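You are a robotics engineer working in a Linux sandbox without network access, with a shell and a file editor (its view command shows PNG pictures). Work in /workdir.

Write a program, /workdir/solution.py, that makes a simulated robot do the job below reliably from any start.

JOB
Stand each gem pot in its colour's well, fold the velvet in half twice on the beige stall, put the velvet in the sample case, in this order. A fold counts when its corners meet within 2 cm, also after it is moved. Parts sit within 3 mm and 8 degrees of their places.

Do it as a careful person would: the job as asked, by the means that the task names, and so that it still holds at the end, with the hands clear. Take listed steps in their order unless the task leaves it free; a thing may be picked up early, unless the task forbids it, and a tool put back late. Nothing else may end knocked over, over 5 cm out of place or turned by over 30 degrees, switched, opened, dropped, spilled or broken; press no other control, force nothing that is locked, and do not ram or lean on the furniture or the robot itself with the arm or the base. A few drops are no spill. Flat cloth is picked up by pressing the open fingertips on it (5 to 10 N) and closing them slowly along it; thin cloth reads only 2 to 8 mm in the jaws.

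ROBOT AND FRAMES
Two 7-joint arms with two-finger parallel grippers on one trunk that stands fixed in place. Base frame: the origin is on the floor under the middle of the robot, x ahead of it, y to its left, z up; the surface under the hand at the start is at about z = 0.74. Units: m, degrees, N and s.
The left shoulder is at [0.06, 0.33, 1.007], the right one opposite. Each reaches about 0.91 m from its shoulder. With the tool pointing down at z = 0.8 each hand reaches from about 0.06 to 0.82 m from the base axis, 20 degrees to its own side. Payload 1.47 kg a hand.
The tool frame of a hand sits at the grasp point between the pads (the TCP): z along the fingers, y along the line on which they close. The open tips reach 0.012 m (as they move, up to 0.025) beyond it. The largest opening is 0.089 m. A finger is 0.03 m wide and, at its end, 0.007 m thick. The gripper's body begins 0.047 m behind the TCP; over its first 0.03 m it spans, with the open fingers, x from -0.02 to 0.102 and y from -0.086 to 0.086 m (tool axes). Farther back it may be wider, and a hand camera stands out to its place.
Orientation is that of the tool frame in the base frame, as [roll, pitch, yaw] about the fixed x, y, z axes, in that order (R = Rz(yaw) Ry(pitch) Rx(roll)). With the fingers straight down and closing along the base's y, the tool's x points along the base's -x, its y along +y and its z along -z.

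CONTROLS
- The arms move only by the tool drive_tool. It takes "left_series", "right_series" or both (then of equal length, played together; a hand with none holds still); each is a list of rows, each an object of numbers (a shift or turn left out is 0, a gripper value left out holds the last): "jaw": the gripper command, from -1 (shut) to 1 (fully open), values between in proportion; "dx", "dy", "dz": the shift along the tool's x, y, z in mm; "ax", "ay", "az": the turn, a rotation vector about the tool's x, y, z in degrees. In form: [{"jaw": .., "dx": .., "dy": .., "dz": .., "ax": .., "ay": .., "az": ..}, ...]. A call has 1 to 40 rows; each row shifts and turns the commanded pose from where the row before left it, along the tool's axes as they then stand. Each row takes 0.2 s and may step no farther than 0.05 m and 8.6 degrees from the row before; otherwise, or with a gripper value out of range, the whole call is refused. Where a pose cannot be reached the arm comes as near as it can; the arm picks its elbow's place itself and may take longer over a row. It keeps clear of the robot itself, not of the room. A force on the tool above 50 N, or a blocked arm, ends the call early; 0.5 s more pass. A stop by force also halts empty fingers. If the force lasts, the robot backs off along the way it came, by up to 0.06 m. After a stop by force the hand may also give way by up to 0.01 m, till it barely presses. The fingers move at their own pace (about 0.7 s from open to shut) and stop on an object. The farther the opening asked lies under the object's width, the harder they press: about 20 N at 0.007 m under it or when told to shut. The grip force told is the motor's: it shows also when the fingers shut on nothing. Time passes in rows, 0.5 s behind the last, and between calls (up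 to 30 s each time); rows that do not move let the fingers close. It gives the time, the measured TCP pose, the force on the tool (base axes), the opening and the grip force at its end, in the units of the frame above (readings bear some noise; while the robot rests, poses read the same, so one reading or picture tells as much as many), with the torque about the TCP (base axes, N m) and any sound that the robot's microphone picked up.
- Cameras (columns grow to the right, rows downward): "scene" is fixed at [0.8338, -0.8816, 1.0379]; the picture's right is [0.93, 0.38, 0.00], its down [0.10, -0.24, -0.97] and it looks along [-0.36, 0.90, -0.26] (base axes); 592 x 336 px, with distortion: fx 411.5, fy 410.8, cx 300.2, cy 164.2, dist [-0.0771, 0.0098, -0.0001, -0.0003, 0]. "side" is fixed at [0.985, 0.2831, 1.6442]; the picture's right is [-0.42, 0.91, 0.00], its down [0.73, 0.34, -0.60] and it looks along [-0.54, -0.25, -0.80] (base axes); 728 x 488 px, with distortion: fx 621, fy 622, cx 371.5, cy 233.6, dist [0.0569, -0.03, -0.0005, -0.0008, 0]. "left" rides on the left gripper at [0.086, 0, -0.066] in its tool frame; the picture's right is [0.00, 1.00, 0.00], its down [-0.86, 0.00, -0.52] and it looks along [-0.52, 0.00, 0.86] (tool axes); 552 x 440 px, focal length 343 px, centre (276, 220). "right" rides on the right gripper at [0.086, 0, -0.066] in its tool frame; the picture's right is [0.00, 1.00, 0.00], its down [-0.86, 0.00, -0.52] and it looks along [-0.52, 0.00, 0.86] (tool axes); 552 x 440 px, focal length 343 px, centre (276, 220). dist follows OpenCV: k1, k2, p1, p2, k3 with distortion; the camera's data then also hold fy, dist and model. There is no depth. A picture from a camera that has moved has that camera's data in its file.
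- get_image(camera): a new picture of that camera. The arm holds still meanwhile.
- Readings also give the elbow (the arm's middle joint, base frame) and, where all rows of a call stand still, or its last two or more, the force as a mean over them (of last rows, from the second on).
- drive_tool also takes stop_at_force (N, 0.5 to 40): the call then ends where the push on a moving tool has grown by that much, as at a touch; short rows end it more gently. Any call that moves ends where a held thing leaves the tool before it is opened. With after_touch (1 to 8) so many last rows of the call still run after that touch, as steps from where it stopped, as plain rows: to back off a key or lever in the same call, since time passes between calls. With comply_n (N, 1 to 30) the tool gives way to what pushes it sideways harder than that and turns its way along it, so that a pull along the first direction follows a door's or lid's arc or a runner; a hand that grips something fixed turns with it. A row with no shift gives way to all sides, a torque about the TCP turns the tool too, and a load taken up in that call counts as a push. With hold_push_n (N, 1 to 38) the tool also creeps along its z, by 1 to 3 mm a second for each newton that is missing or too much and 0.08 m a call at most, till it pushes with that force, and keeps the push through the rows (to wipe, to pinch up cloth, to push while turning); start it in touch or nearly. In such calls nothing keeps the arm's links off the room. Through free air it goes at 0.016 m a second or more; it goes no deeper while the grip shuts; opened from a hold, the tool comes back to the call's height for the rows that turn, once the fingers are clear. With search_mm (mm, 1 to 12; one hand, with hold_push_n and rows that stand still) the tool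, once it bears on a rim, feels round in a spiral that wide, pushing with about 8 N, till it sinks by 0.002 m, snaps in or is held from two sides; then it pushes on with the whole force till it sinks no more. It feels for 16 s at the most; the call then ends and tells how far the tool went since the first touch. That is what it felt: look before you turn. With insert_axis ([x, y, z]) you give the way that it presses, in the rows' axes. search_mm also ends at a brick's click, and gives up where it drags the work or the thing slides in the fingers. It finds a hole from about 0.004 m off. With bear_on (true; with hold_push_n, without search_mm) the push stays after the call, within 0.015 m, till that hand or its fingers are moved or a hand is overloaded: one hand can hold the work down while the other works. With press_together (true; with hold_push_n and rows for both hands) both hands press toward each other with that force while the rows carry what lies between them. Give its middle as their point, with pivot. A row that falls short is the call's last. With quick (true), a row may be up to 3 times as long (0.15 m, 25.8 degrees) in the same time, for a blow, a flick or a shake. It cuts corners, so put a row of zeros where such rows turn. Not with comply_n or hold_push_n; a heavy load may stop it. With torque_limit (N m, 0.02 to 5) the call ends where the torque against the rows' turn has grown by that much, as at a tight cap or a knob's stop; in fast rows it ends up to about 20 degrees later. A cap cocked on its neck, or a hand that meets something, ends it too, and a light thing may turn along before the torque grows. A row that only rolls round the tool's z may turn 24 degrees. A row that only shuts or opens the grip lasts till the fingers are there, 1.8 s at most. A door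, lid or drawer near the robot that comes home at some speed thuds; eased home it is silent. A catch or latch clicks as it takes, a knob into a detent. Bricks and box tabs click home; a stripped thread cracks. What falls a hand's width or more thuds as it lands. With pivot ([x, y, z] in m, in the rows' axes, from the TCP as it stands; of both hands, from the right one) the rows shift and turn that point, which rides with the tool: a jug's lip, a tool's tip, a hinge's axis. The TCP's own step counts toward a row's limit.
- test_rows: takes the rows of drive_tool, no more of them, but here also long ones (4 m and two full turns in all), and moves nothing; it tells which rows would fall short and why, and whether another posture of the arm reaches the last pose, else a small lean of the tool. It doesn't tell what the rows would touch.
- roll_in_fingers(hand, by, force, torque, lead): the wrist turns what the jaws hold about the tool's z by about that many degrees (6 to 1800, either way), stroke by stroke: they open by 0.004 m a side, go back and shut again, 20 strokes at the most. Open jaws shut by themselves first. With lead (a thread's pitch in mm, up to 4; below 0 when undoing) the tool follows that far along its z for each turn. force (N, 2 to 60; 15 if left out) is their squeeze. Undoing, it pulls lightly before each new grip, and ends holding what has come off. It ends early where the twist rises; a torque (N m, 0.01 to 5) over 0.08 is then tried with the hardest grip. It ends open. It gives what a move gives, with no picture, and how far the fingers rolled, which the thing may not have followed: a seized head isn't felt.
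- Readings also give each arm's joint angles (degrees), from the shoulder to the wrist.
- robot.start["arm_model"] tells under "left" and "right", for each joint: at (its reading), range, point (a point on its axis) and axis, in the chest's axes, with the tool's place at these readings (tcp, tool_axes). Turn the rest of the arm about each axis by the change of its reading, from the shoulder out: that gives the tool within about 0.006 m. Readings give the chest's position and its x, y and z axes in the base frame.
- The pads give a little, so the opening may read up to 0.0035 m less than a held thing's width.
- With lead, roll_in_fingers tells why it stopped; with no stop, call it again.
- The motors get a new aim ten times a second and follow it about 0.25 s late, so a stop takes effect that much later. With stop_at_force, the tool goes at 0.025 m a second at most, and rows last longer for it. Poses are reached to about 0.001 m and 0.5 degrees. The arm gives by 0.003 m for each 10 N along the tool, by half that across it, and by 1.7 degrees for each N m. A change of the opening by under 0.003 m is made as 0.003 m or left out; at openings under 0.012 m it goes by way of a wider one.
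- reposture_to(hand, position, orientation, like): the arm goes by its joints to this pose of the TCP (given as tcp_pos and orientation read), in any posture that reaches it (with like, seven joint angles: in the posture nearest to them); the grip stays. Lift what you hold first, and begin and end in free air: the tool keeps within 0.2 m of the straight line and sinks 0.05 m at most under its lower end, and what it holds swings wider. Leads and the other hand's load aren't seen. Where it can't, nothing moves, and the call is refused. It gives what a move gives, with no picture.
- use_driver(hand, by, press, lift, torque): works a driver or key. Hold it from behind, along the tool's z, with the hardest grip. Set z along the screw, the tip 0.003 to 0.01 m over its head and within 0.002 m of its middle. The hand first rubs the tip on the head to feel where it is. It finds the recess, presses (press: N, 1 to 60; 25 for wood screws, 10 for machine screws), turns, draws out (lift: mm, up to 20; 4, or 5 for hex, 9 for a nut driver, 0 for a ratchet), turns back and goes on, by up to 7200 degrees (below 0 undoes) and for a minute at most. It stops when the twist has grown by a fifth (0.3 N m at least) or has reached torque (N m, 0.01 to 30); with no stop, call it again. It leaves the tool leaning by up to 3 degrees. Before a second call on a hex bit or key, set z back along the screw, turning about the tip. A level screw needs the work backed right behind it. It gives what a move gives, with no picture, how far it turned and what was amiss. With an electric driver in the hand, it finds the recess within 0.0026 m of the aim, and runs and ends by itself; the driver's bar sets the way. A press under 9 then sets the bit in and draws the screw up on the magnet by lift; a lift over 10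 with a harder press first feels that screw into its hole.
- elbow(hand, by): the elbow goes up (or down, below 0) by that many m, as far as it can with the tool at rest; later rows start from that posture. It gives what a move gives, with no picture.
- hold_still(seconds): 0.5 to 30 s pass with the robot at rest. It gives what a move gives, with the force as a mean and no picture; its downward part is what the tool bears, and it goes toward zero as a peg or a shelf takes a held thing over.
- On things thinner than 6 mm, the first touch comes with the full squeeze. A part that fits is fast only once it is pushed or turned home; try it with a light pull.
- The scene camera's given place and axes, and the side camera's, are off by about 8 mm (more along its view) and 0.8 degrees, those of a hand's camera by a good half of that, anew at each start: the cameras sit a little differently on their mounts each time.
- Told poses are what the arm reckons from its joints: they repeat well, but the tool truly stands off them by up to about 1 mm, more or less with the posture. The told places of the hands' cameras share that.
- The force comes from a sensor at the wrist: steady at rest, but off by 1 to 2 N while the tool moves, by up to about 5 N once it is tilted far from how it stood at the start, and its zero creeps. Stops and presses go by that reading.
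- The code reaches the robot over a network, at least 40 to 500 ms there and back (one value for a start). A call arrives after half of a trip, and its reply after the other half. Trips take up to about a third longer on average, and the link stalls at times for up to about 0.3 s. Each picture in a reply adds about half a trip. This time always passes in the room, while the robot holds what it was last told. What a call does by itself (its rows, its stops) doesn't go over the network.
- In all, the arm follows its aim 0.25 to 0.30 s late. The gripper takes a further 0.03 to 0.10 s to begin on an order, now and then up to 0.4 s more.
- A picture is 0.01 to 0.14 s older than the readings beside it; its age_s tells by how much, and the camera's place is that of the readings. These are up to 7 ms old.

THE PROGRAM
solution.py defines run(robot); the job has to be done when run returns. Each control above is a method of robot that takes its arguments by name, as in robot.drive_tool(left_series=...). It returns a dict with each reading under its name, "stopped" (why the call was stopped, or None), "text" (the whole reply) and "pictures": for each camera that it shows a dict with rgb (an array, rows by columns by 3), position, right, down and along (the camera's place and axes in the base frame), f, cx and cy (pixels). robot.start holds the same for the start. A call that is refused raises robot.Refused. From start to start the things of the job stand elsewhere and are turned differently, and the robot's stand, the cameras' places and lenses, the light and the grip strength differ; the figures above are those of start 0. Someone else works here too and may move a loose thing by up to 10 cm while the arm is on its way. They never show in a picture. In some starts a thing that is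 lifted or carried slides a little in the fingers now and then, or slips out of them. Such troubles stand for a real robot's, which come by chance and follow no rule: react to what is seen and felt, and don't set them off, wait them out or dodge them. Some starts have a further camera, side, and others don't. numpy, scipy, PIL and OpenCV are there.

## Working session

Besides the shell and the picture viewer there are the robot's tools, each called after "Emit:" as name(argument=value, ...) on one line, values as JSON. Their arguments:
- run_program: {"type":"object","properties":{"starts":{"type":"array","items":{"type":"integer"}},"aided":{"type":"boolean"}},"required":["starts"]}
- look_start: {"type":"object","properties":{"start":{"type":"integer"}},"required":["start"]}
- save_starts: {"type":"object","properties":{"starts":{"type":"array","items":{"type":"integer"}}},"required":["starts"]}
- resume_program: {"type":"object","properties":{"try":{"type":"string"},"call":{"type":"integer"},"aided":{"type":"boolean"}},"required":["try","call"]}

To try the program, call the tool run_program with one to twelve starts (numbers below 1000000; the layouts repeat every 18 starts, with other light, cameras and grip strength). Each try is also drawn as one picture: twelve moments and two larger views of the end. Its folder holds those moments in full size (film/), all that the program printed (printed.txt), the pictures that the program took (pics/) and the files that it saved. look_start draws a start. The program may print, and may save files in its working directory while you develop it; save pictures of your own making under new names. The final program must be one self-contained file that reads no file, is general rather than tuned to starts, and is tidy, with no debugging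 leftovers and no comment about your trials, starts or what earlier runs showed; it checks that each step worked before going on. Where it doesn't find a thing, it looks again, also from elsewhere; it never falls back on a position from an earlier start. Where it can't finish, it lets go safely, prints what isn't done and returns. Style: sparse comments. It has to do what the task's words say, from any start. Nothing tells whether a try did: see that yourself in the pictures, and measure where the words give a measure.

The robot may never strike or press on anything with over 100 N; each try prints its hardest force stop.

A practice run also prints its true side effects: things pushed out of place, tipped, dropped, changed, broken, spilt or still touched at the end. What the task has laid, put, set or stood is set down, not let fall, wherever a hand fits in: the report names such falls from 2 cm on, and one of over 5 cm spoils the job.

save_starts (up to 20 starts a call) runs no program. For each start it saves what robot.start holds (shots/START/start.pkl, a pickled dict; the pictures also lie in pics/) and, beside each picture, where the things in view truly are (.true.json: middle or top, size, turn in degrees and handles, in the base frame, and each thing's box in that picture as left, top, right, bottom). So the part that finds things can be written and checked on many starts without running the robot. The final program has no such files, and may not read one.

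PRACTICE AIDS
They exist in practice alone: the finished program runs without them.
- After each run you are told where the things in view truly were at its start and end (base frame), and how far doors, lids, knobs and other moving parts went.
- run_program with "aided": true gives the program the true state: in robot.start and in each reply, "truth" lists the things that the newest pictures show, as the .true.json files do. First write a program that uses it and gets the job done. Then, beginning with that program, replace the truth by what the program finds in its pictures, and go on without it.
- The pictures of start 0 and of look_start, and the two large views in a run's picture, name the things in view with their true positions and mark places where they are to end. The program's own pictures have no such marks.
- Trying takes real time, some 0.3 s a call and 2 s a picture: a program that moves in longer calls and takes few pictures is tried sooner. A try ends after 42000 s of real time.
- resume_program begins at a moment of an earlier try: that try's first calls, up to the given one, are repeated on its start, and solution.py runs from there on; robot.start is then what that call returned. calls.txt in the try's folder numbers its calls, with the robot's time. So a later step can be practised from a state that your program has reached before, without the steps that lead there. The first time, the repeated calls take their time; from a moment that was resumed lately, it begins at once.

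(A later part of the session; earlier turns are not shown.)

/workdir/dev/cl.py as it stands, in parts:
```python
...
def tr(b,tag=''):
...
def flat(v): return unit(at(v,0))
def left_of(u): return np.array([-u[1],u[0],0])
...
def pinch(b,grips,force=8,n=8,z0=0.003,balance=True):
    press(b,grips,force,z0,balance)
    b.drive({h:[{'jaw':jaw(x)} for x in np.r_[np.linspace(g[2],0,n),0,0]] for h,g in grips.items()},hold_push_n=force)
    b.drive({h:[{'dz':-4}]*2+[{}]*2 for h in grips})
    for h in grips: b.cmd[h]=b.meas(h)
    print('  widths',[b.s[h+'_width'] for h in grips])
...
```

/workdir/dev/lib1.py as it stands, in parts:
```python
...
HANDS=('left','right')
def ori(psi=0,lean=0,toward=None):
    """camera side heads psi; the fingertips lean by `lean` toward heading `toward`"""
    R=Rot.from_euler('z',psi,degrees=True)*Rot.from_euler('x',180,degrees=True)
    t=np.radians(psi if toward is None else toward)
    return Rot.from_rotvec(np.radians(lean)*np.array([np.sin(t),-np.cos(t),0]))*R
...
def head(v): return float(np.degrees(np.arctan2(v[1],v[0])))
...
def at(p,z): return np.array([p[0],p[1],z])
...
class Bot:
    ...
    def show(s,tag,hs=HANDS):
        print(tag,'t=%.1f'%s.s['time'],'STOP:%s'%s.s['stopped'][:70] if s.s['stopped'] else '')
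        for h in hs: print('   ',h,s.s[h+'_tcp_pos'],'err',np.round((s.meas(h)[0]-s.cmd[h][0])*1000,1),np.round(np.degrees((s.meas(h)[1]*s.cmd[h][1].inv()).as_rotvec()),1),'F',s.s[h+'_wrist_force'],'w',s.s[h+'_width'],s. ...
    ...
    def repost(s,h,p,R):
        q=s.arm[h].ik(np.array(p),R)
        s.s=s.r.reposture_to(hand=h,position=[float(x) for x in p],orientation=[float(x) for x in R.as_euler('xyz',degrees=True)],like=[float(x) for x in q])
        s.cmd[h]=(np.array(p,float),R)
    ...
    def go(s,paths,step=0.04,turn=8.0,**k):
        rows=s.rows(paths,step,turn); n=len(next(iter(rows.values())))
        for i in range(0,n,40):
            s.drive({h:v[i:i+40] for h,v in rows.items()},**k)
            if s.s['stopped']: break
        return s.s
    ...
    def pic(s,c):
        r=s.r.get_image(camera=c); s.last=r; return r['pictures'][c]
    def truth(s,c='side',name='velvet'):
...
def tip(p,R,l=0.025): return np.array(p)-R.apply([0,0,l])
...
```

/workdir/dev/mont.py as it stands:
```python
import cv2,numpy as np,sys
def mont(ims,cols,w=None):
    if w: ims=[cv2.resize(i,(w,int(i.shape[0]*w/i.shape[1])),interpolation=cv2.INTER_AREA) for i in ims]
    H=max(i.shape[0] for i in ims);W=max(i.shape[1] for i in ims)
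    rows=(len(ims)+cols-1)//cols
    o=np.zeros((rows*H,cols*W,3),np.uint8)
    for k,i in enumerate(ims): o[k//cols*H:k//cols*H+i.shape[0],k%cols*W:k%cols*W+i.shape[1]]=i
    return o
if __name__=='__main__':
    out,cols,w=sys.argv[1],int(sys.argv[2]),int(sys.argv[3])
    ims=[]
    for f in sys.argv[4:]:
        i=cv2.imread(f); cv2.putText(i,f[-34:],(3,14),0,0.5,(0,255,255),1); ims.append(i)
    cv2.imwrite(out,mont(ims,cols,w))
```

```bash
cd /workdir && cat > dev/e14.py <<'EOF'
SG={'left':1,'right':-1}
def hv(a): return np.array([np.cos(np.radians(a)),np.sin(np.radians(a)),0])
def pair(p,z,line,half,apart,lean=0):
    """both hands on a line through p; lean>0 tips the fingertips to the line's left"""
    out={}; v=hv(line)
    for h in HANDS:
        R=Rot.from_rotvec(np.radians(lean)*v)*ori(head(SG[h]*v),apart,head(-SG[h]*v))
        out[h]=(tip(at(p+SG[h]*half*v,Z+z),R),R)
    return out
def series(poses): return {h:[p[h] for p in poses] for h in HANDS}
def fold(b,l,r,n,w,line2,centre,way,apart=0,z0=0.003,lean=30,tag=''):
    v=flat(l-r); line=head(v); mid=at((l+r)/2,0); half=np.linalg.norm((l-r)[:2])/2-n
    P=pair(mid,0.08,line,max(half,0.08),apart)
    for h in HANDS: b.repost(h,*P[h])
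    pinch(b,{h:(mid+SG[h]*half*v,P[h][1],w) for h in HANDS},z0=z0); tr(b,tag+'pinched')
    b.pic('left'); b.pic('right')
    H=0.162-w/2; d=way*hv(line2-90); end=centre+0.081*d; s0=end-(H+0.04)*d
    b.go(series([pair(mid,H+0.025,line,half,apart)]),step=0.02); tr(b,tag+'lifted')
    b.go(series([pair(s0+k*d,z,line2,half,apart) for k,z in ((0,H+0.025),(0,H+0.025),(0.02,H-0.01),(0.05,H-0.025))]),step=0.02,turn=5); tr(b,tag+'touch')
    P=pair(end-w/2*d,0.012,line2,half,apart,way*lean)
    b.go(series([P]),step=0.015); tr(b,tag+'laid'); b.show('laid')
    b.pic('left'); b.pic('right'); sn=np.sin(np.radians(lean))
    b.go({h:[(p+[0,0,sn*x/2],R,x) for x in (0.013,0.013,0.025,0.04)] for h,(p,R) in P.items()})
    b.go({h:[(p+[0,0,.05]+0.04*d,R),(*pair(centre,0.08,line2,max(half,0.08),0)[h],0.089)] for h,(p,R) in P.items()},step=0.015); tr(b,tag+'free')
    b.pic('left'); b.pic('right')
def run(robot):
    b=Bot(robot); rng=np.random.default_rng(int(robot.start['pictures']['scene']['rgb'].sum()))
    A,B,C,D=tr(b,None); c=np.array([0.50,0.17,0])
    n=float(rng.choice([0.018,0.028])); print(n)
    fold(b,(A+D)/2,(B+C)/2,n,0.04,60,c,1)
    A,B,C,D=tr(b,None); o=(A+B+C+D)/4; u=-left_of(flat(A+D-B-C))
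    n=float(rng.choice([0.015,0.022])); w=float(rng.choice([0.04,0.05])); print(n,w)
    fold(b,o,o+0.16*u,n,w,90,c,-1,apart=4,z0=0.006,tag='2 ')
EOF
cat dev/lib1.py dev/cl.py dev/e14.py > solution.py
```

```text
(no output)
```

Emit:
run_program(starts=[7,25,43,61], aided=true)

```text
start 7: the program ran to its end; ended at 81 s after 40 calls; force stops 0; side effects: none; picture: runs/019_start7/film.png
truly, at the start (base frame, m): red gem pot middle [0.553, -0.074, 0.757], turned -138.0 degrees; yellow gem pot middle [0.466, -0.109, 0.757], turned 13.0 degrees; green gem pot middle [0.491, -0.2, 0.757], turned -8.0 degrees; blue gem pot middle [0.371, -0.101, 0.757], turned 75.0 degrees; black gem pot middle [0.612, -0.198, 0.757], turned -77.0 degrees; velvet middle [0.481, 0.211, 0.74], its own corners [[0.383, 0.426, 0.741], [0.272, 0.122, 0.741], [0.573, 0.006, 0.741], [0.684, 0.309, 0.741]], 100% lying open; beige stall top [0.585, -0.04, 0.74], turned -90.0 degrees; sample case top [0.48, -0.355, 0.746], turned -90.0 degrees; sample case middle [0.448, -0.355, 0.755], turned -90.0 degrees
truly, at the end (base frame, m): red gem pot middle [0.553, -0.074, 0.757], turned -138.0 degrees; yellow gem pot middle [0.466, -0.109, 0.757], turned 13.0 degrees; green gem pot middle [0.491, -0.2, 0.757], turned -8.0 degrees; blue gem pot middle [0.371, -0.101, 0.757], turned 75.0 degrees; black gem pot middle [0.612, -0.198, 0.757], turned -77.0 degrees; velvet middle [0.504, 0.171, 0.745], its own corners [[0.588, 0.258, 0.741], [0.568, 0.241, 0.741], [0.59, 0.227, 0.741], [0.589, 0.247, 0.741]], 27% lying open; beige stall top [0.585, -0.04, 0.74], turned -90.0 degrees; sample case top [0.48, -0.355, 0.746], turned -90.0 degrees; bracelet roll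 middle [0.87, 0.35, 0.776], turned -89.0 degrees; bracelet roll middle [0.87, -0.04, 0.776], turned -91.0 degrees
0.028
  widths [0.0019, 0.0019]
  T pinched [[401,420,1],[289,116,1],[555,13,1],[663,318,1]] 0.759 0.92 
  T lifted [[528,374,25],[410,74,24],[431,60,25],[547,354,28]] 0.923 0.1 
  T touch [[516,352,1],[354,73,1],[350,76,2],[515,343,1]] 0.872 0.22 
  T laid [[515,354,2],[351,74,1],[355,65,1],[515,342,1]] 0.766 0.51 
laid t=35.3 
    left [0.6311, 0.2484, 0.7755] err [ 0.7 -0.5  1.8] [-0.  -0.1  0.3] F [-0.2, -1.5, 0.3] w 0.0019 28.0 [12. 62. -1. 53. -8. 94. 74.]
    right [0.4972, 0.0178, 0.7746] err [0.3 0.2 0.9] [-0.3 -0.1  0.2] F [-0.1, 2.7, -0.2] w 0.0019 27.8 [ 32.  43.  -4.  88.  30.  68. 133.]
  T free [[514,354,2],[351,74,1],[355,65,1],[515,342,1]] 0.755 0.53 
0.022 0.05
  widths [0.0029, 0.0019]
  T 2 pinched [[504,337,1],[365,92,1],[370,81,1],[513,329,1]] 0.763 0.46 
  T 2 lifted [[429,205,17],[440,200,20],[447,199,12],[432,203,15]] 0.92 0.08 spread 20
  T 2 touch [[597,257,1],[569,241,1],[594,232,1],[592,253,1]] 0.871 0.14 spread 32
  T 2 laid [[588,257,1],[568,241,1],[590,226,1],[588,247,1]] 0.77 0.26 spread 31
laid t=73.7 
    left [0.432, 0.2294, 0.7738] err [ 0.5 -0.3  0.2] [ 0.2 -0.1 -0.2] F [-0.7, -0.5, 0.8] w 0.0029 27.7 [ 81.  28. -73. 164. -43. -33. 150.]
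    right [0.4314, 0.1099, 0.7738] err [-0.1 -0.4  0.2] [-0.2 -0.  -0. ] F [1.1, -0.6, 0.3] w 0.0019 27.6 [ 93.  37. -40. 122. -10.  10. 162.]
  T 2 free [[588,258,1],[568,241,1],[590,227,1],[589,247,1]] 0.767 0.27 spread 31

start 25: the program crashed; ended at 47 s after 21 calls; force stops 0; side effects: none; picture: runs/019_start25/film.png
truly, at the start (base frame, m): red gem pot middle [0.553, -0.074, 0.757], turned -138.0 degrees; yellow gem pot middle [0.466, -0.109, 0.757], turned 13.0 degrees; green gem pot middle [0.491, -0.2, 0.757], turned -8.0 degrees; blue gem pot middle [0.371, -0.101, 0.757], turned 75.0 degrees; black gem pot middle [0.612, -0.199, 0.757], turned -77.0 degrees; velvet middle [0.481, 0.211, 0.74], its own corners [[0.383, 0.426, 0.741], [0.272, 0.122, 0.741], [0.573, 0.005, 0.741], [0.684, 0.309, 0.741]], 100% lying open; beige stall top [0.585, -0.04, 0.74], turned -90.0 degrees; sample case top [0.48, -0.355, 0.746], turned -90.0 degrees; sample case middle [0.448, -0.355, 0.755], turned -90.0 degrees
truly, at the end (base frame, m): red gem pot middle [0.553, -0.074, 0.757], turned -138.0 degrees; yellow gem pot middle [0.466, -0.109, 0.757], turned 13.0 degrees; green gem pot middle [0.491, -0.2, 0.757], turned -8.0 degrees; blue gem pot middle [0.371, -0.101, 0.757], turned 75.0 degrees; black gem pot middle [0.612, -0.199, 0.757], turned -77.0 degrees; velvet middle [0.506, 0.158, 0.742], its own corners [[0.51, 0.349, 0.741], [0.36, 0.062, 0.741], [0.401, 0.019, 0.741], [0.499, 0.327, 0.741]], 53% lying open; beige stall top [0.585, -0.04, 0.74], turned -90.0 degrees; sample case top [0.48, -0.355, 0.746], turned -90.0 degrees; bracelet roll middle [0.87, 0.35, 0.776], turned -89.0 degrees; bracelet roll middle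 [0.87, -0.04, 0.776], turned -91.0 degrees; sample case middle [0.448, -0.355, 0.755], turned -90.0 degrees
0.028
  widths [0.002, 0.002]
  T pinched [[399,418,1],[291,113,1],[555,13,3],[661,318,1]] 0.758 0.91 
  T lifted [[525,372,23],[403,74,31],[435,46,60],[524,353,22]] 0.922 0.14 
  T touch [[505,357,1],[350,74,1],[383,36,11],[502,330,1]] 0.873 0.26 
  T laid [[512,352,1],[353,70,1],[394,26,1],[501,330,1]] 0.766 0.51 
laid t=42.5 
    left [0.6314, 0.2482, 0.7735] err [ 0.8 -0.9 -0.2] [ 0.4 -0.   0. ] F [-0.6, -0.4, 0.1] w 0.002 23.3 [12. 62. -0. 53. -9. 94. 74.]
    right [0.4972, 0.0179, 0.7748] err [0.5 0.5 1.1] [ 0.4 -0.2  0.1] F [0.5, 0.5, 1.0] w 0.002 22.6 [ 32.  43.  -4.  89.  31.  68. 132.]
  T free [[510,349,1],[360,62,1],[401,19,1],[499,327,1]] 0.769 0.53 
0.015 0.04
Traceback (most recent call last):
  File "solution.py", line 202, in run
    fold(b,o,o+0.16*u,n,w,90,c,-1,apart=4,z0=0.006,tag='2 ')
    ~~~~^^^^^^^^^^^^^^^^^^^^^^^^^^^^^^^^^^^^^^^^^^^^^^^^^^^^
  File "solution.py", line 183, in fold
    for h in HANDS: b.repost(h,*P[h])
                    ~~~~~~~~^^^^^^^^^
  File "solution.py", line 58, in repost
    s.s=s.r.reposture_to(hand=h,position=[float(x) for x in p],orientation=[float(x) for x in R.as_euler('xyz',degrees=True)],like=[float(x) for x in q])
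                                                                                                                                                      ^
TypeError: 'NoneType' object is not iterable

start 43: the program crashed; ended at 41 s after 19 calls; force stops 0; side effects: none; picture: runs/019_start43/film.png
truly, at the start (base frame, m): red gem pot middle [0.553, -0.074, 0.757], turned -138.0 degrees; yellow gem pot middle [0.466, -0.109, 0.757], turned 13.0 degrees; green gem pot middle [0.491, -0.2, 0.757], turned -8.0 degrees; blue gem pot middle [0.371, -0.101, 0.757], turned 75.0 degrees; black gem pot middle [0.612, -0.199, 0.757], turned -77.0 degrees; velvet middle [0.481, 0.211, 0.74], its own corners [[0.383, 0.426, 0.741], [0.272, 0.122, 0.741], [0.573, 0.005, 0.741], [0.684, 0.309, 0.741]], 100% lying open; beige stall top [0.585, -0.04, 0.74], turned -90.0 degrees; sample case top [0.48, -0.355, 0.746], turned -90.0 degrees; sample case middle [0.448, -0.355, 0.755], turned -90.0 degrees
truly, at the end (base frame, m): red gem pot middle [0.553, -0.074, 0.757], turned -138.0 degrees; yellow gem pot middle [0.466, -0.109, 0.757], turned 13.0 degrees; green gem pot middle [0.491, -0.2, 0.757], turned -8.0 degrees; blue gem pot middle [0.371, -0.101, 0.757], turned 75.0 degrees; black gem pot middle [0.612, -0.199, 0.757], turned -77.0 degrees; velvet middle [0.507, 0.155, 0.742], its own corners [[0.511, 0.347, 0.741], [0.36, 0.06, 0.741], [0.4, 0.015, 0.741], [0.497, 0.323, 0.741]], 53% lying open; beige stall top [0.585, -0.04, 0.74], turned -90.0 degrees; sample case top [0.48, -0.355, 0.746], turned -90.0 degrees; bracelet roll middle [0.87, 0.35, 0.776], turned -89.0 degrees; bracelet roll middle [0.87, -0.04, 0.776], turned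 -91.0 degrees; sample case middle [0.448, -0.355, 0.755], turned -90.0 degrees
0.028
  widths [0.002, 0.002]
  T pinched [[401,419,1],[291,114,1],[554,13,4],[663,318,1]] 0.759 0.9 
  T lifted [[533,370,27],[402,78,29],[428,51,60],[528,353,25]] 0.923 0.15 
  T touch [[513,353,1],[363,68,1],[379,39,11],[506,329,1]] 0.873 0.25 
  T laid [[515,352,1],[353,71,1],[391,25,1],[500,329,1]] 0.767 0.5 
laid t=37.2 
    left [0.6307, 0.249, 0.7733] err [ 0.1 -0.1 -0.4] [0.1 0.  0.1] F [-0.1, -1.2, 0.1] w 0.002 28.0 [12. 62. -1. 53. -8. 94. 74.]
    right [0.4973, 0.0166, 0.7736] err [ 0.6 -0.8 -0.1] [-0.  -0.2  0.1] F [1.2, 1.7, 0.0] w 0.002 26.8 [ 33.  43.  -5.  89.  31.  68. 132.]
  T free [[511,347,1],[360,60,1],[400,15,1],[497,323,1]] 0.764 0.53 
0.022 0.05
Traceback (most recent call last):
  File "solution.py", line 202, in run
    fold(b,o,o+0.16*u,n,w,90,c,-1,apart=4,z0=0.006,tag='2 ')
    ~~~~^^^^^^^^^^^^^^^^^^^^^^^^^^^^^^^^^^^^^^^^^^^^^^^^^^^^
  File "solution.py", line 183, in fold
    for h in HANDS: b.repost(h,*P[h])
                    ~~~~~~~~^^^^^^^^^
  File "solution.py", line 58, in repost
    s.s=s.r.reposture_to(hand=h,position=[float(x) for x in p],orientation=[float(x) for x in R.as_euler('xyz',degrees=True)],like=[float(x) for x in q])
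                                                                                                                                                      ^
TypeError: 'NoneType' object is not iterable

start 61: the program ran to its end; ended at 75 s after 38 calls; force stops 0; side effects: none; picture: runs/019_start61/film.png
truly, at the start (base frame, m): red gem pot middle [0.553, -0.074, 0.757], turned -138.0 degrees; yellow gem pot middle [0.466, -0.109, 0.757], turned 13.0 degrees; green gem pot middle [0.491, -0.2, 0.757], turned -8.0 degrees; blue gem pot middle [0.371, -0.101, 0.757], turned 75.0 degrees; black gem pot middle [0.612, -0.199, 0.757], turned -77.0 degrees; velvet middle [0.481, 0.211, 0.74], its own corners [[0.383, 0.426, 0.741], [0.272, 0.122, 0.741], [0.573, 0.005, 0.741], [0.684, 0.309, 0.741]], 100% lying open; beige stall top [0.585, -0.04, 0.74], turned -90.0 degrees; sample case top [0.48, -0.355, 0.746], turned -90.0 degrees; sample case middle [0.448, -0.355, 0.755], turned -90.0 degrees
truly, at the end (base frame, m): red gem pot middle [0.553, -0.074, 0.757], turned -138.0 degrees; yellow gem pot middle [0.466, -0.109, 0.757], turned 13.0 degrees; green gem pot middle [0.491, -0.2, 0.757], turned -8.0 degrees; blue gem pot middle [0.371, -0.101, 0.757], turned 75.0 degrees; black gem pot middle [0.612, -0.199, 0.757], turned -77.0 degrees; velvet middle [0.513, 0.217, 0.752], its own corners [[0.579, 0.277, 0.758], [0.497, 0.246, 0.741], [0.509, 0.298, 0.741], [0.58, 0.267, 0.755]], 27% lying open; beige stall top [0.585, -0.04, 0.74], turned -90.0 degrees; sample case top [0.48, -0.355, 0.746], turned -90.0 degrees
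0.018
  widths [0.002, 0.002]
  T pinched [[400,420,1],[289,116,1],[555,12,2],[663,317,1]] 0.758 0.92 
  T lifted [[533,373,24],[419,71,22],[424,61,24],[533,364,27]] 0.922 0.08 
  T touch [[514,354,1],[352,74,1],[350,66,1],[512,346,1]] 0.872 0.22 
  T laid [[512,354,2],[350,74,1],[352,65,1],[515,343,1]] 0.765 0.52 
laid t=35.2 
    left [0.6352, 0.2573, 0.7749] err [-0.4 -0.5  1.2] [ 0.1 -0.1  0. ] F [0.3, -0.3, 0.4] w 0.002 27.6 [12. 63. -2. 52. -8. 94. 72.]
    right [0.4919, 0.009, 0.774] err [0.2 0.3 0.3] [-0.  -0.   0.2] F [0.1, -0.3, -0.2] w 0.002 28.1 [ 34.  42.  -6.  91.  32.  68. 130.]
  T free [[512,354,2],[350,74,1],[352,65,1],[515,343,1]] 0.754 0.54 
0.015 0.04
  widths [0.0024, 0.0]
  T 2 pinched [[504,337,1],[337,125,1],[332,113,1],[512,329,1]] 0.762 0.48 
  T 2 lifted [[423,247,32],[396,161,39],[341,268,57],[428,240,28]] 0.922 0.14 
  T 2 touch [[625,271,1],[533,251,13],[541,306,1],[612,267,1]] 0.872 0.18 spread 95
  T 2 laid [[578,277,19],[496,245,1],[510,297,1],[579,268,16]] 0.772 0.27 spread 90
laid t=69.5 
    left [0.4259, 0.2367, 0.7746] err [-0.6 -0.   1. ] [0.3 0.2 0.1] F [0.0, 0.7, 0.2] w 0.002 27.8 [ 77.  19. -66. 167. -28. -29. 134.]
    right [0.4263, 0.1035, 0.7735] err [-0.2  0.2 -0.1] [ 0.2  0.2 -0.1] F [0.2, 0.0, -0.4] w 0.0 22.6 [ 93.  36. -40. 124. -12.   8. 162.]
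  T 2 free [[579,277,18],[497,246,1],[509,298,1],[580,267,15]] 0.773 0.27 spread 89
```

```bash
cd /workdir && python3 dev/mont.py dev/m.png 6 330 $(ls runs/019_start7/pics/*.png | grep -v /000_) $(ls runs/019_start25/pics/*.png | grep -v /000_ ) $(ls runs/019_start61/pics/*.png | grep -v /000_ | sed -n '1,2p;5,8p')
```

```text
(no output)
```

View /workdir/dev/m.png

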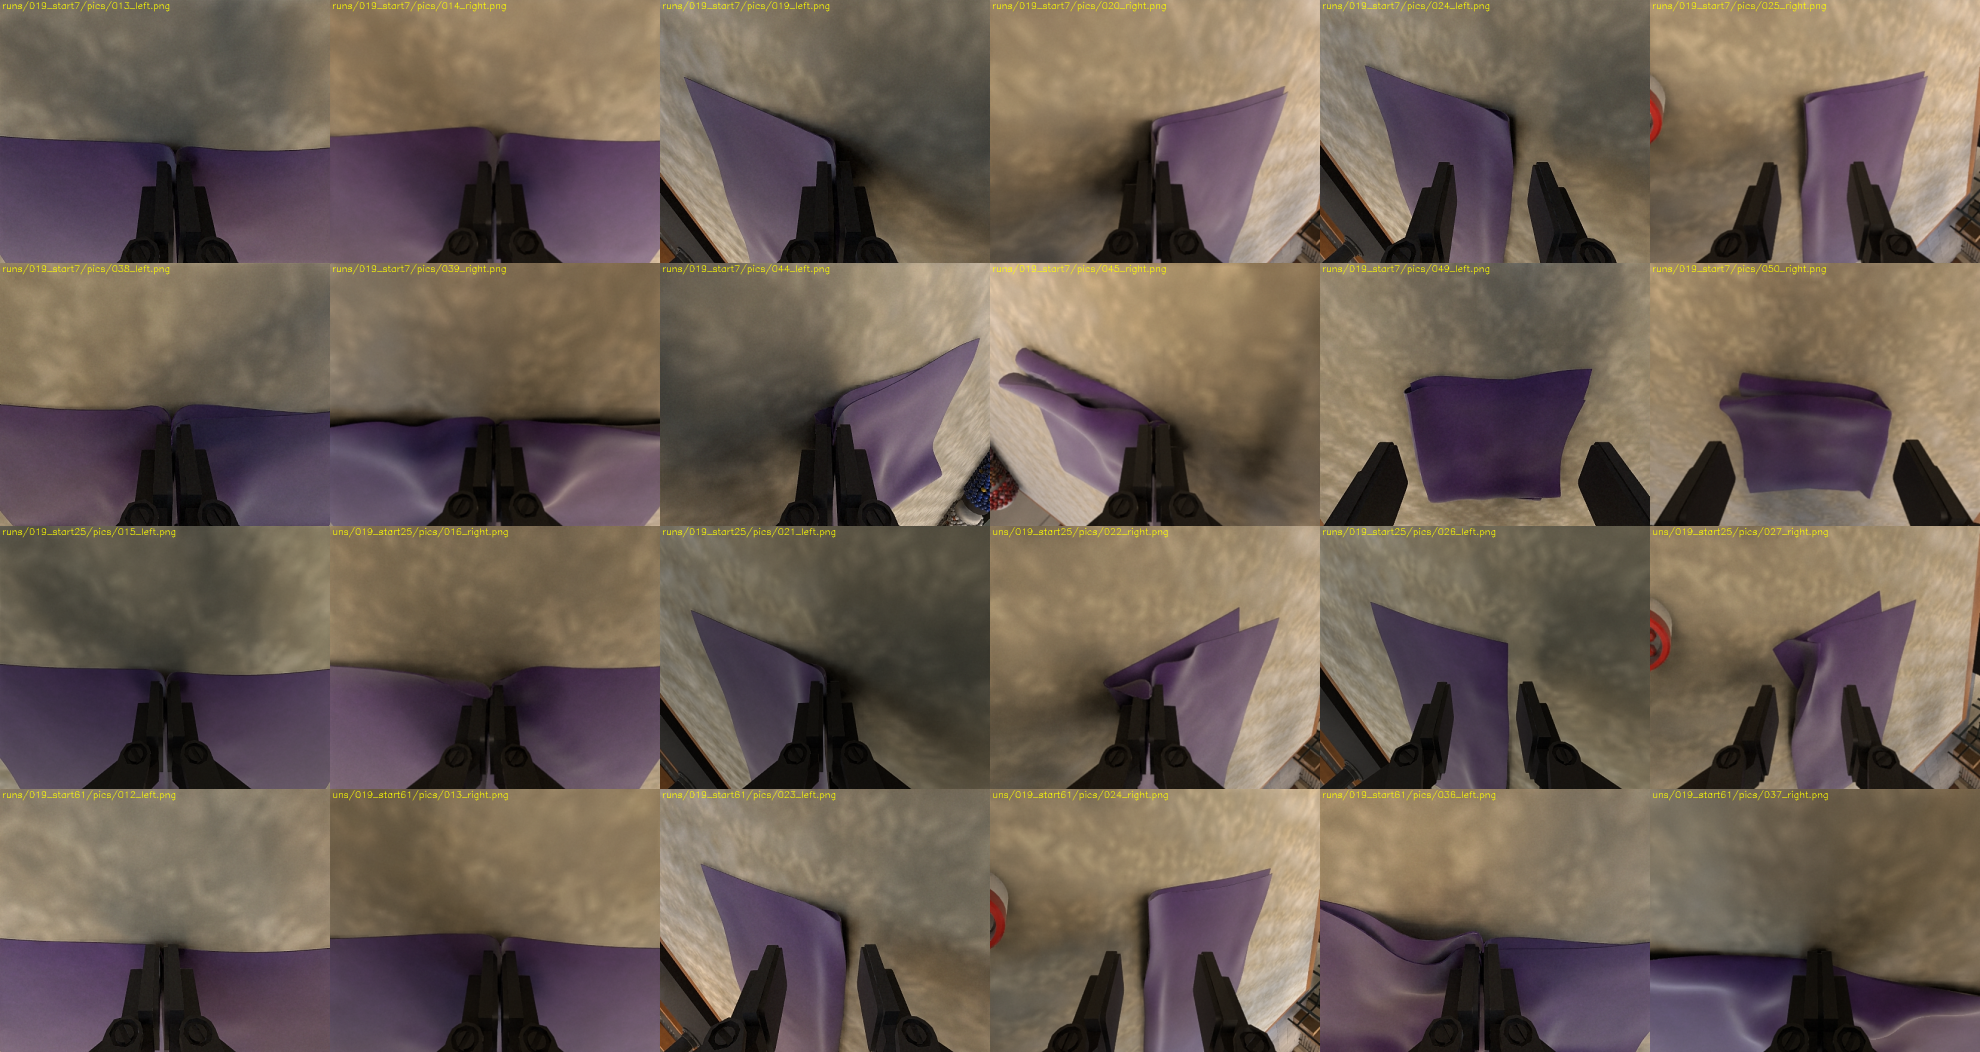

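```bash
cd /workdir && cat runs/019_start7/pics/013_left.json; cat > dev/e15.py <<'EOF'
def view(b,h,target,psi,lean,dist):
    R=ori(psi,lean); p=at(target,Z)-dist*R.apply([-0.52,0,0.854])-R.apply([0.086,0,-0.066])
    try: b.repost(h,p,R)
    except Exception as e: print('fail',h,psi,np.round(p,3),str(e)[:80]); return
    b.pic(h)
def run(robot):
    b=Bot(robot); T=robot.start['truth']
    bay=np.array([t['top'] for t in T if t['name']=='sample case' and 'top' in t][0]); c=tr(b,None).mean(0)
    b.repost('left',[0.40,0.35,1.0],ori(0))
    t=bay+[-0.05,0.13,0]
    for a in ((0,20,0.40),(-90,15,0.36),(75,5,0.30),(0,0,0.20)): view(b,'right',t,*a)
    t=bay+[-0.15,0,0]
    for a in ((0,20,0.24),(-90,10,0.22),(90,10,0.22)): view(b,'right',t,*a)
    b.repost('right',[0.40,-0.35,1.0],ori(0))
    t=np.array([c[0]-0.03,c[1]-0.15,0])
    view(b,'left',c,0,22,0.42)
    for a in ((90,15,0.36),(-75,5,0.30),(0,0,0.20)): view(b,'left',t,*a)
EOF
cat dev/lib1.py dev/cl.py dev/e15.py > solution.py
```

```text
{"position": [0.554, 0.4225, 0.8351], "right": [0.9382, -0.346, -0.0031], "down": [-0.2938, -0.8015, 0.5209], "along": [-0.1827, -0.4878, -0.8537], "f": 342.6, "cx": 276.0, "cy": 220.0, "age_s": 0.086}
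```

Emit:
run_program(starts=[3,5,10,15,19,34], aided=true)

```text
start 3: the program ran to its end; ended at 50 s after 24 calls; force stops 0; side effects: none; picture: runs/020_start3/film.png
truly, at the start (base frame, m): red gem pot middle [0.69, -0.01, 0.757], turned -22.0 degrees; yellow gem pot middle [0.434, -0.118, 0.757], turned -145.0 degrees; green gem pot middle [0.633, -0.008, 0.757], turned -17.0 degrees; blue gem pot middle [0.638, -0.117, 0.757], turned 22.0 degrees; black gem pot middle [0.579, -0.045, 0.757], turned 1.0 degrees; velvet middle [0.672, 0.196, 0.74], its own corners [[0.459, 0.299, 0.741], [0.568, -0.006, 0.741], [0.874, 0.097, 0.742], [0.765, 0.401, 0.741]], 100% lying open; beige stall top [0.735, 0.01, 0.74], turned -90.0 degrees; sample case top [0.63, -0.305, 0.746], turned -90.0 degrees; sample case middle [0.598, -0.305, 0.755], turned -90.0 degrees
truly, at the end (base frame, m): red gem pot middle [0.69, -0.01, 0.757], turned -22.0 degrees; yellow gem pot middle [0.434, -0.118, 0.757], turned -145.0 degrees; green gem pot middle [0.633, -0.008, 0.757], turned -17.0 degrees; blue gem pot middle [0.638, -0.117, 0.757], turned 22.0 degrees; black gem pot middle [0.579, -0.045, 0.757], turned 1.0 degrees; velvet middle [0.672, 0.196, 0.74], its own corners [[0.459, 0.299, 0.741], [0.568, -0.006, 0.741], [0.874, 0.097, 0.742], [0.765, 0.401, 0.741]], 100% lying open; beige stall top [0.735, 0.01, 0.74], turned -90.0 degrees; sample case top [0.63, -0.305, 0.746], turned -90.0 degrees; sample case middle [0.598, -0.305, 0.755], turned -90.0 degrees; bracelet roll middle [1.02, 0.01, 0.776], turned -91.0 degrees

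start 5: the program ran to its end; ended at 39 s after 22 calls; force stops 0; side effects: none; picture: runs/020_start5/film.png
truly, at the start (base frame, m): red gem pot middle [0.539, -0.222, 0.757], turned 74.0 degrees; yellow gem pot middle [0.559, -0.149, 0.757], turned -112.0 degrees; green gem pot middle [0.618, -0.131, 0.757], turned 157.0 degrees; blue gem pot middle [0.465, -0.108, 0.757], turned 157.0 degrees; black gem pot middle [0.389, -0.224, 0.757], turned -34.0 degrees; velvet middle [0.428, 0.125, 0.74], its own corners [[0.261, 0.292, 0.741], [0.264, -0.031, 0.741], [0.586, -0.035, 0.742], [0.584, 0.288, 0.741]], 100% lying open; beige stall top [0.585, -0.09, 0.74], turned -90.0 degrees; sample case top [0.48, -0.405, 0.746], turned -90.0 degrees; sample case middle [0.448, -0.405, 0.755], turned -90.0 degrees
truly, at the end (base frame, m): red gem pot middle [0.539, -0.222, 0.757], turned 74.0 degrees; yellow gem pot middle [0.559, -0.149, 0.757], turned -112.0 degrees; green gem pot middle [0.618, -0.131, 0.757], turned 157.0 degrees; blue gem pot middle [0.465, -0.108, 0.757], turned 157.0 degrees; black gem pot middle [0.389, -0.224, 0.757], turned -34.0 degrees; velvet middle [0.428, 0.125, 0.74], its own corners [[0.261, 0.292, 0.741], [0.264, -0.031, 0.741], [0.586, -0.035, 0.742], [0.584, 0.288, 0.741]], 100% lying open; beige stall top [0.585, -0.09, 0.74], turned -90.0 degrees; sample case top [0.48, -0.405, 0.746], turned -90.0 degrees; sample case middle [0.448, -0.405, 0.755], turned -90.0 degrees
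fail right 0 [ 0.319 -0.405  0.884] 'NoneType' object is not iterable

start 10: the program ran to its end; ended at 47 s after 24 calls; force stops 0; side effects: none; picture: runs/020_start10/film.png
truly, at the start (base frame, m): red gem pot middle [0.687, 0.049, 0.757], turned -117.0 degrees; yellow gem pot middle [0.487, -0.008, 0.757], turned -77.0 degrees; green gem pot middle [0.338, -0.052, 0.757], turned 94.0 degrees; blue gem pot middle [0.422, 0.111, 0.757], turned 75.0 degrees; black gem pot middle [0.508, 0.088, 0.757], turned -22.0 degrees; velvet middle [0.495, 0.316, 0.74], its own corners [[0.314, 0.468, 0.741], [0.344, 0.146, 0.741], [0.666, 0.17, 0.742], [0.636, 0.492, 0.741]], 100% lying open; beige stall top [0.635, 0.11, 0.74], turned -90.0 degrees; sample case top [0.53, -0.205, 0.746], turned -90.0 degrees; sample case middle [0.498, -0.205, 0.755], turned -90.0 degrees
truly, at the end (base frame, m): red gem pot middle [0.687, 0.049, 0.757], turned -117.0 degrees; yellow gem pot middle [0.487, -0.008, 0.757], turned -77.0 degrees; green gem pot middle [0.338, -0.052, 0.757], turned 94.0 degrees; blue gem pot middle [0.422, 0.111, 0.757], turned 75.0 degrees; black gem pot middle [0.508, 0.088, 0.757], turned -22.0 degrees; velvet middle [0.495, 0.316, 0.74], its own corners [[0.314, 0.468, 0.741], [0.344, 0.146, 0.741], [0.666, 0.17, 0.742], [0.636, 0.492, 0.741]], 100% lying open; beige stall top [0.635, 0.11, 0.74], turned -90.0 degrees; sample case top [0.53, -0.205, 0.746], turned -90.0 degrees; sample case middle [0.498, -0.205, 0.755], turned -90.0 degrees

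start 15: the program ran to its end; ended at 41 s after 22 calls; force stops 0; side effects: none; picture: runs/020_start15/film.png
truly, at the start (base frame, m): red gem pot middle [0.466, -0.101, 0.757], turned -52.0 degrees; yellow gem pot middle [0.445, -0.166, 0.757], turned 130.0 degrees; green gem pot middle [0.353, -0.092, 0.757], turned 88.0 degrees; blue gem pot middle [0.326, -0.035, 0.757], turned 72.0 degrees; black gem pot middle [0.55, -0.117, 0.757], turned -51.0 degrees; velvet middle [0.403, 0.168, 0.74], its own corners [[0.25, 0.348, 0.741], [0.227, 0.025, 0.741], [0.548, -0.004, 0.742], [0.572, 0.318, 0.741]], 100% lying open; beige stall top [0.535, -0.04, 0.74], turned -90.0 degrees; sample case top [0.43, -0.355, 0.746], turned -90.0 degrees; sample case middle [0.398, -0.355, 0.755], turned -90.0 degrees
truly, at the end (base frame, m): red gem pot middle [0.466, -0.101, 0.757], turned -52.0 degrees; yellow gem pot middle [0.445, -0.166, 0.757], turned 130.0 degrees; green gem pot middle [0.353, -0.092, 0.757], turned 88.0 degrees; blue gem pot middle [0.326, -0.035, 0.757], turned 72.0 degrees; black gem pot middle [0.55, -0.117, 0.757], turned -51.0 degrees; velvet middle [0.403, 0.168, 0.74], its own corners [[0.25, 0.348, 0.741], [0.227, 0.025, 0.741], [0.548, -0.004, 0.742], [0.572, 0.318, 0.741]], 100% lying open; beige stall top [0.535, -0.04, 0.74], turned -90.0 degrees; sample case top [0.43, -0.355, 0.746], turned -90.0 degrees; sample case middle [0.398, -0.355, 0.755], turned -90.0 degrees; bracelet roll middle [0.82, -0.04, 0.776], turned -91.0 degrees
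fail right 0 [ 0.269 -0.355  0.884] 'NoneType' object is not iterable

start 19: the program ran to its end; ended at 38 s after 22 calls; force stops 0; side effects: none; picture: runs/020_start19/film.png
truly, at the start (base frame, m): red gem pot middle [0.37, -0.108, 0.757], turned 71.0 degrees; yellow gem pot middle [0.388, -0.017, 0.757], turned 141.0 degrees; green gem pot middle [0.284, -0.004, 0.757], turned -135.0 degrees; blue gem pot middle [0.645, -0.116, 0.757], turned -135.0 degrees; black gem pot middle [0.588, -0.078, 0.757], turned 169.0 degrees; velvet middle [0.49, 0.246, 0.74], its own corners [[0.351, 0.437, 0.741], [0.303, 0.117, 0.741], [0.622, 0.063, 0.742], [0.669, 0.383, 0.741]], 100% lying open; beige stall top [0.585, 0.01, 0.74], turned -90.0 degrees; sample case top [0.48, -0.305, 0.746], turned -90.0 degrees; sample case middle [0.448, -0.305, 0.755], turned -90.0 degrees
truly, at the end (base frame, m): red gem pot middle [0.37, -0.108, 0.757], turned 71.0 degrees; yellow gem pot middle [0.388, -0.017, 0.757], turned 141.0 degrees; green gem pot middle [0.284, -0.004, 0.757], turned -135.0 degrees; blue gem pot middle [0.645, -0.116, 0.757], turned -135.0 degrees; black gem pot middle [0.588, -0.078, 0.757], turned 169.0 degrees; velvet middle [0.49, 0.246, 0.74], its own corners [[0.351, 0.437, 0.741], [0.303, 0.117, 0.741], [0.622, 0.063, 0.742], [0.669, 0.383, 0.741]], 100% lying open; beige stall top [0.585, 0.01, 0.74], turned -90.0 degrees; sample case top [0.48, -0.305, 0.746], turned -90.0 degrees; sample case middle [0.448, -0.305, 0.755], turned -90.0 degrees; bracelet roll middle [0.87, 0.01, 0.776], turned -91.0 degrees
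fail right 0 [ 0.319 -0.305  0.884] 'NoneType' object is not iterable

start 34: the program ran to its end; ended at 48 s after 24 calls; force stops 0; side effects: none; picture: runs/020_start34/film.png
truly, at the start (base frame, m): red gem pot middle [0.765, -0.116, 0.757], turned 177.0 degrees; yellow gem pot middle [0.702, -0.055, 0.757], turned -60.0 degrees; green gem pot middle [0.598, -0.038, 0.757], turned -23.0 degrees; blue gem pot middle [0.571, -0.097, 0.757], turned -174.0 degrees; black gem pot middle [0.5, -0.081, 0.757], turned 59.0 degrees; velvet middle [0.617, 0.24, 0.74], its own corners [[0.425, 0.378, 0.741], [0.479, 0.059, 0.741], [0.799, 0.108, 0.742], [0.744, 0.426, 0.741]], 100% lying open; beige stall top [0.735, 0.01, 0.74], turned -90.0 degrees; sample case top [0.63, -0.305, 0.746], turned -90.0 degrees; sample case middle [0.598, -0.305, 0.755], turned -90.0 degrees
truly, at the end (base frame, m): red gem pot middle [0.765, -0.116, 0.757], turned 177.0 degrees; yellow gem pot middle [0.702, -0.055, 0.757], turned -60.0 degrees; green gem pot middle [0.598, -0.038, 0.757], turned -23.0 degrees; blue gem pot middle [0.571, -0.097, 0.757], turned -174.0 degrees; black gem pot middle [0.5, -0.081, 0.757], turned 59.0 degrees; velvet middle [0.617, 0.24, 0.74], its own corners [[0.425, 0.378, 0.741], [0.479, 0.059, 0.741], [0.799, 0.108, 0.742], [0.744, 0.426, 0.741]], 100% lying open; beige stall top [0.735, 0.01, 0.74], turned -90.0 degrees; sample case top [0.63, -0.305, 0.746], turned -90.0 degrees; sample case middle [0.598, -0.305, 0.755], turned -90.0 degrees; bracelet roll middle [1.02, 0.01, 0.776], turned -91.0 degrees
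```

```bash
cd /workdir && python3 dev/mont.py dev/m.png 4 480 $(ls runs/020_start3/pics/*.png | grep -v /000_) runs/020_start3/pics/000_right.png
```

```text
(no output)
```

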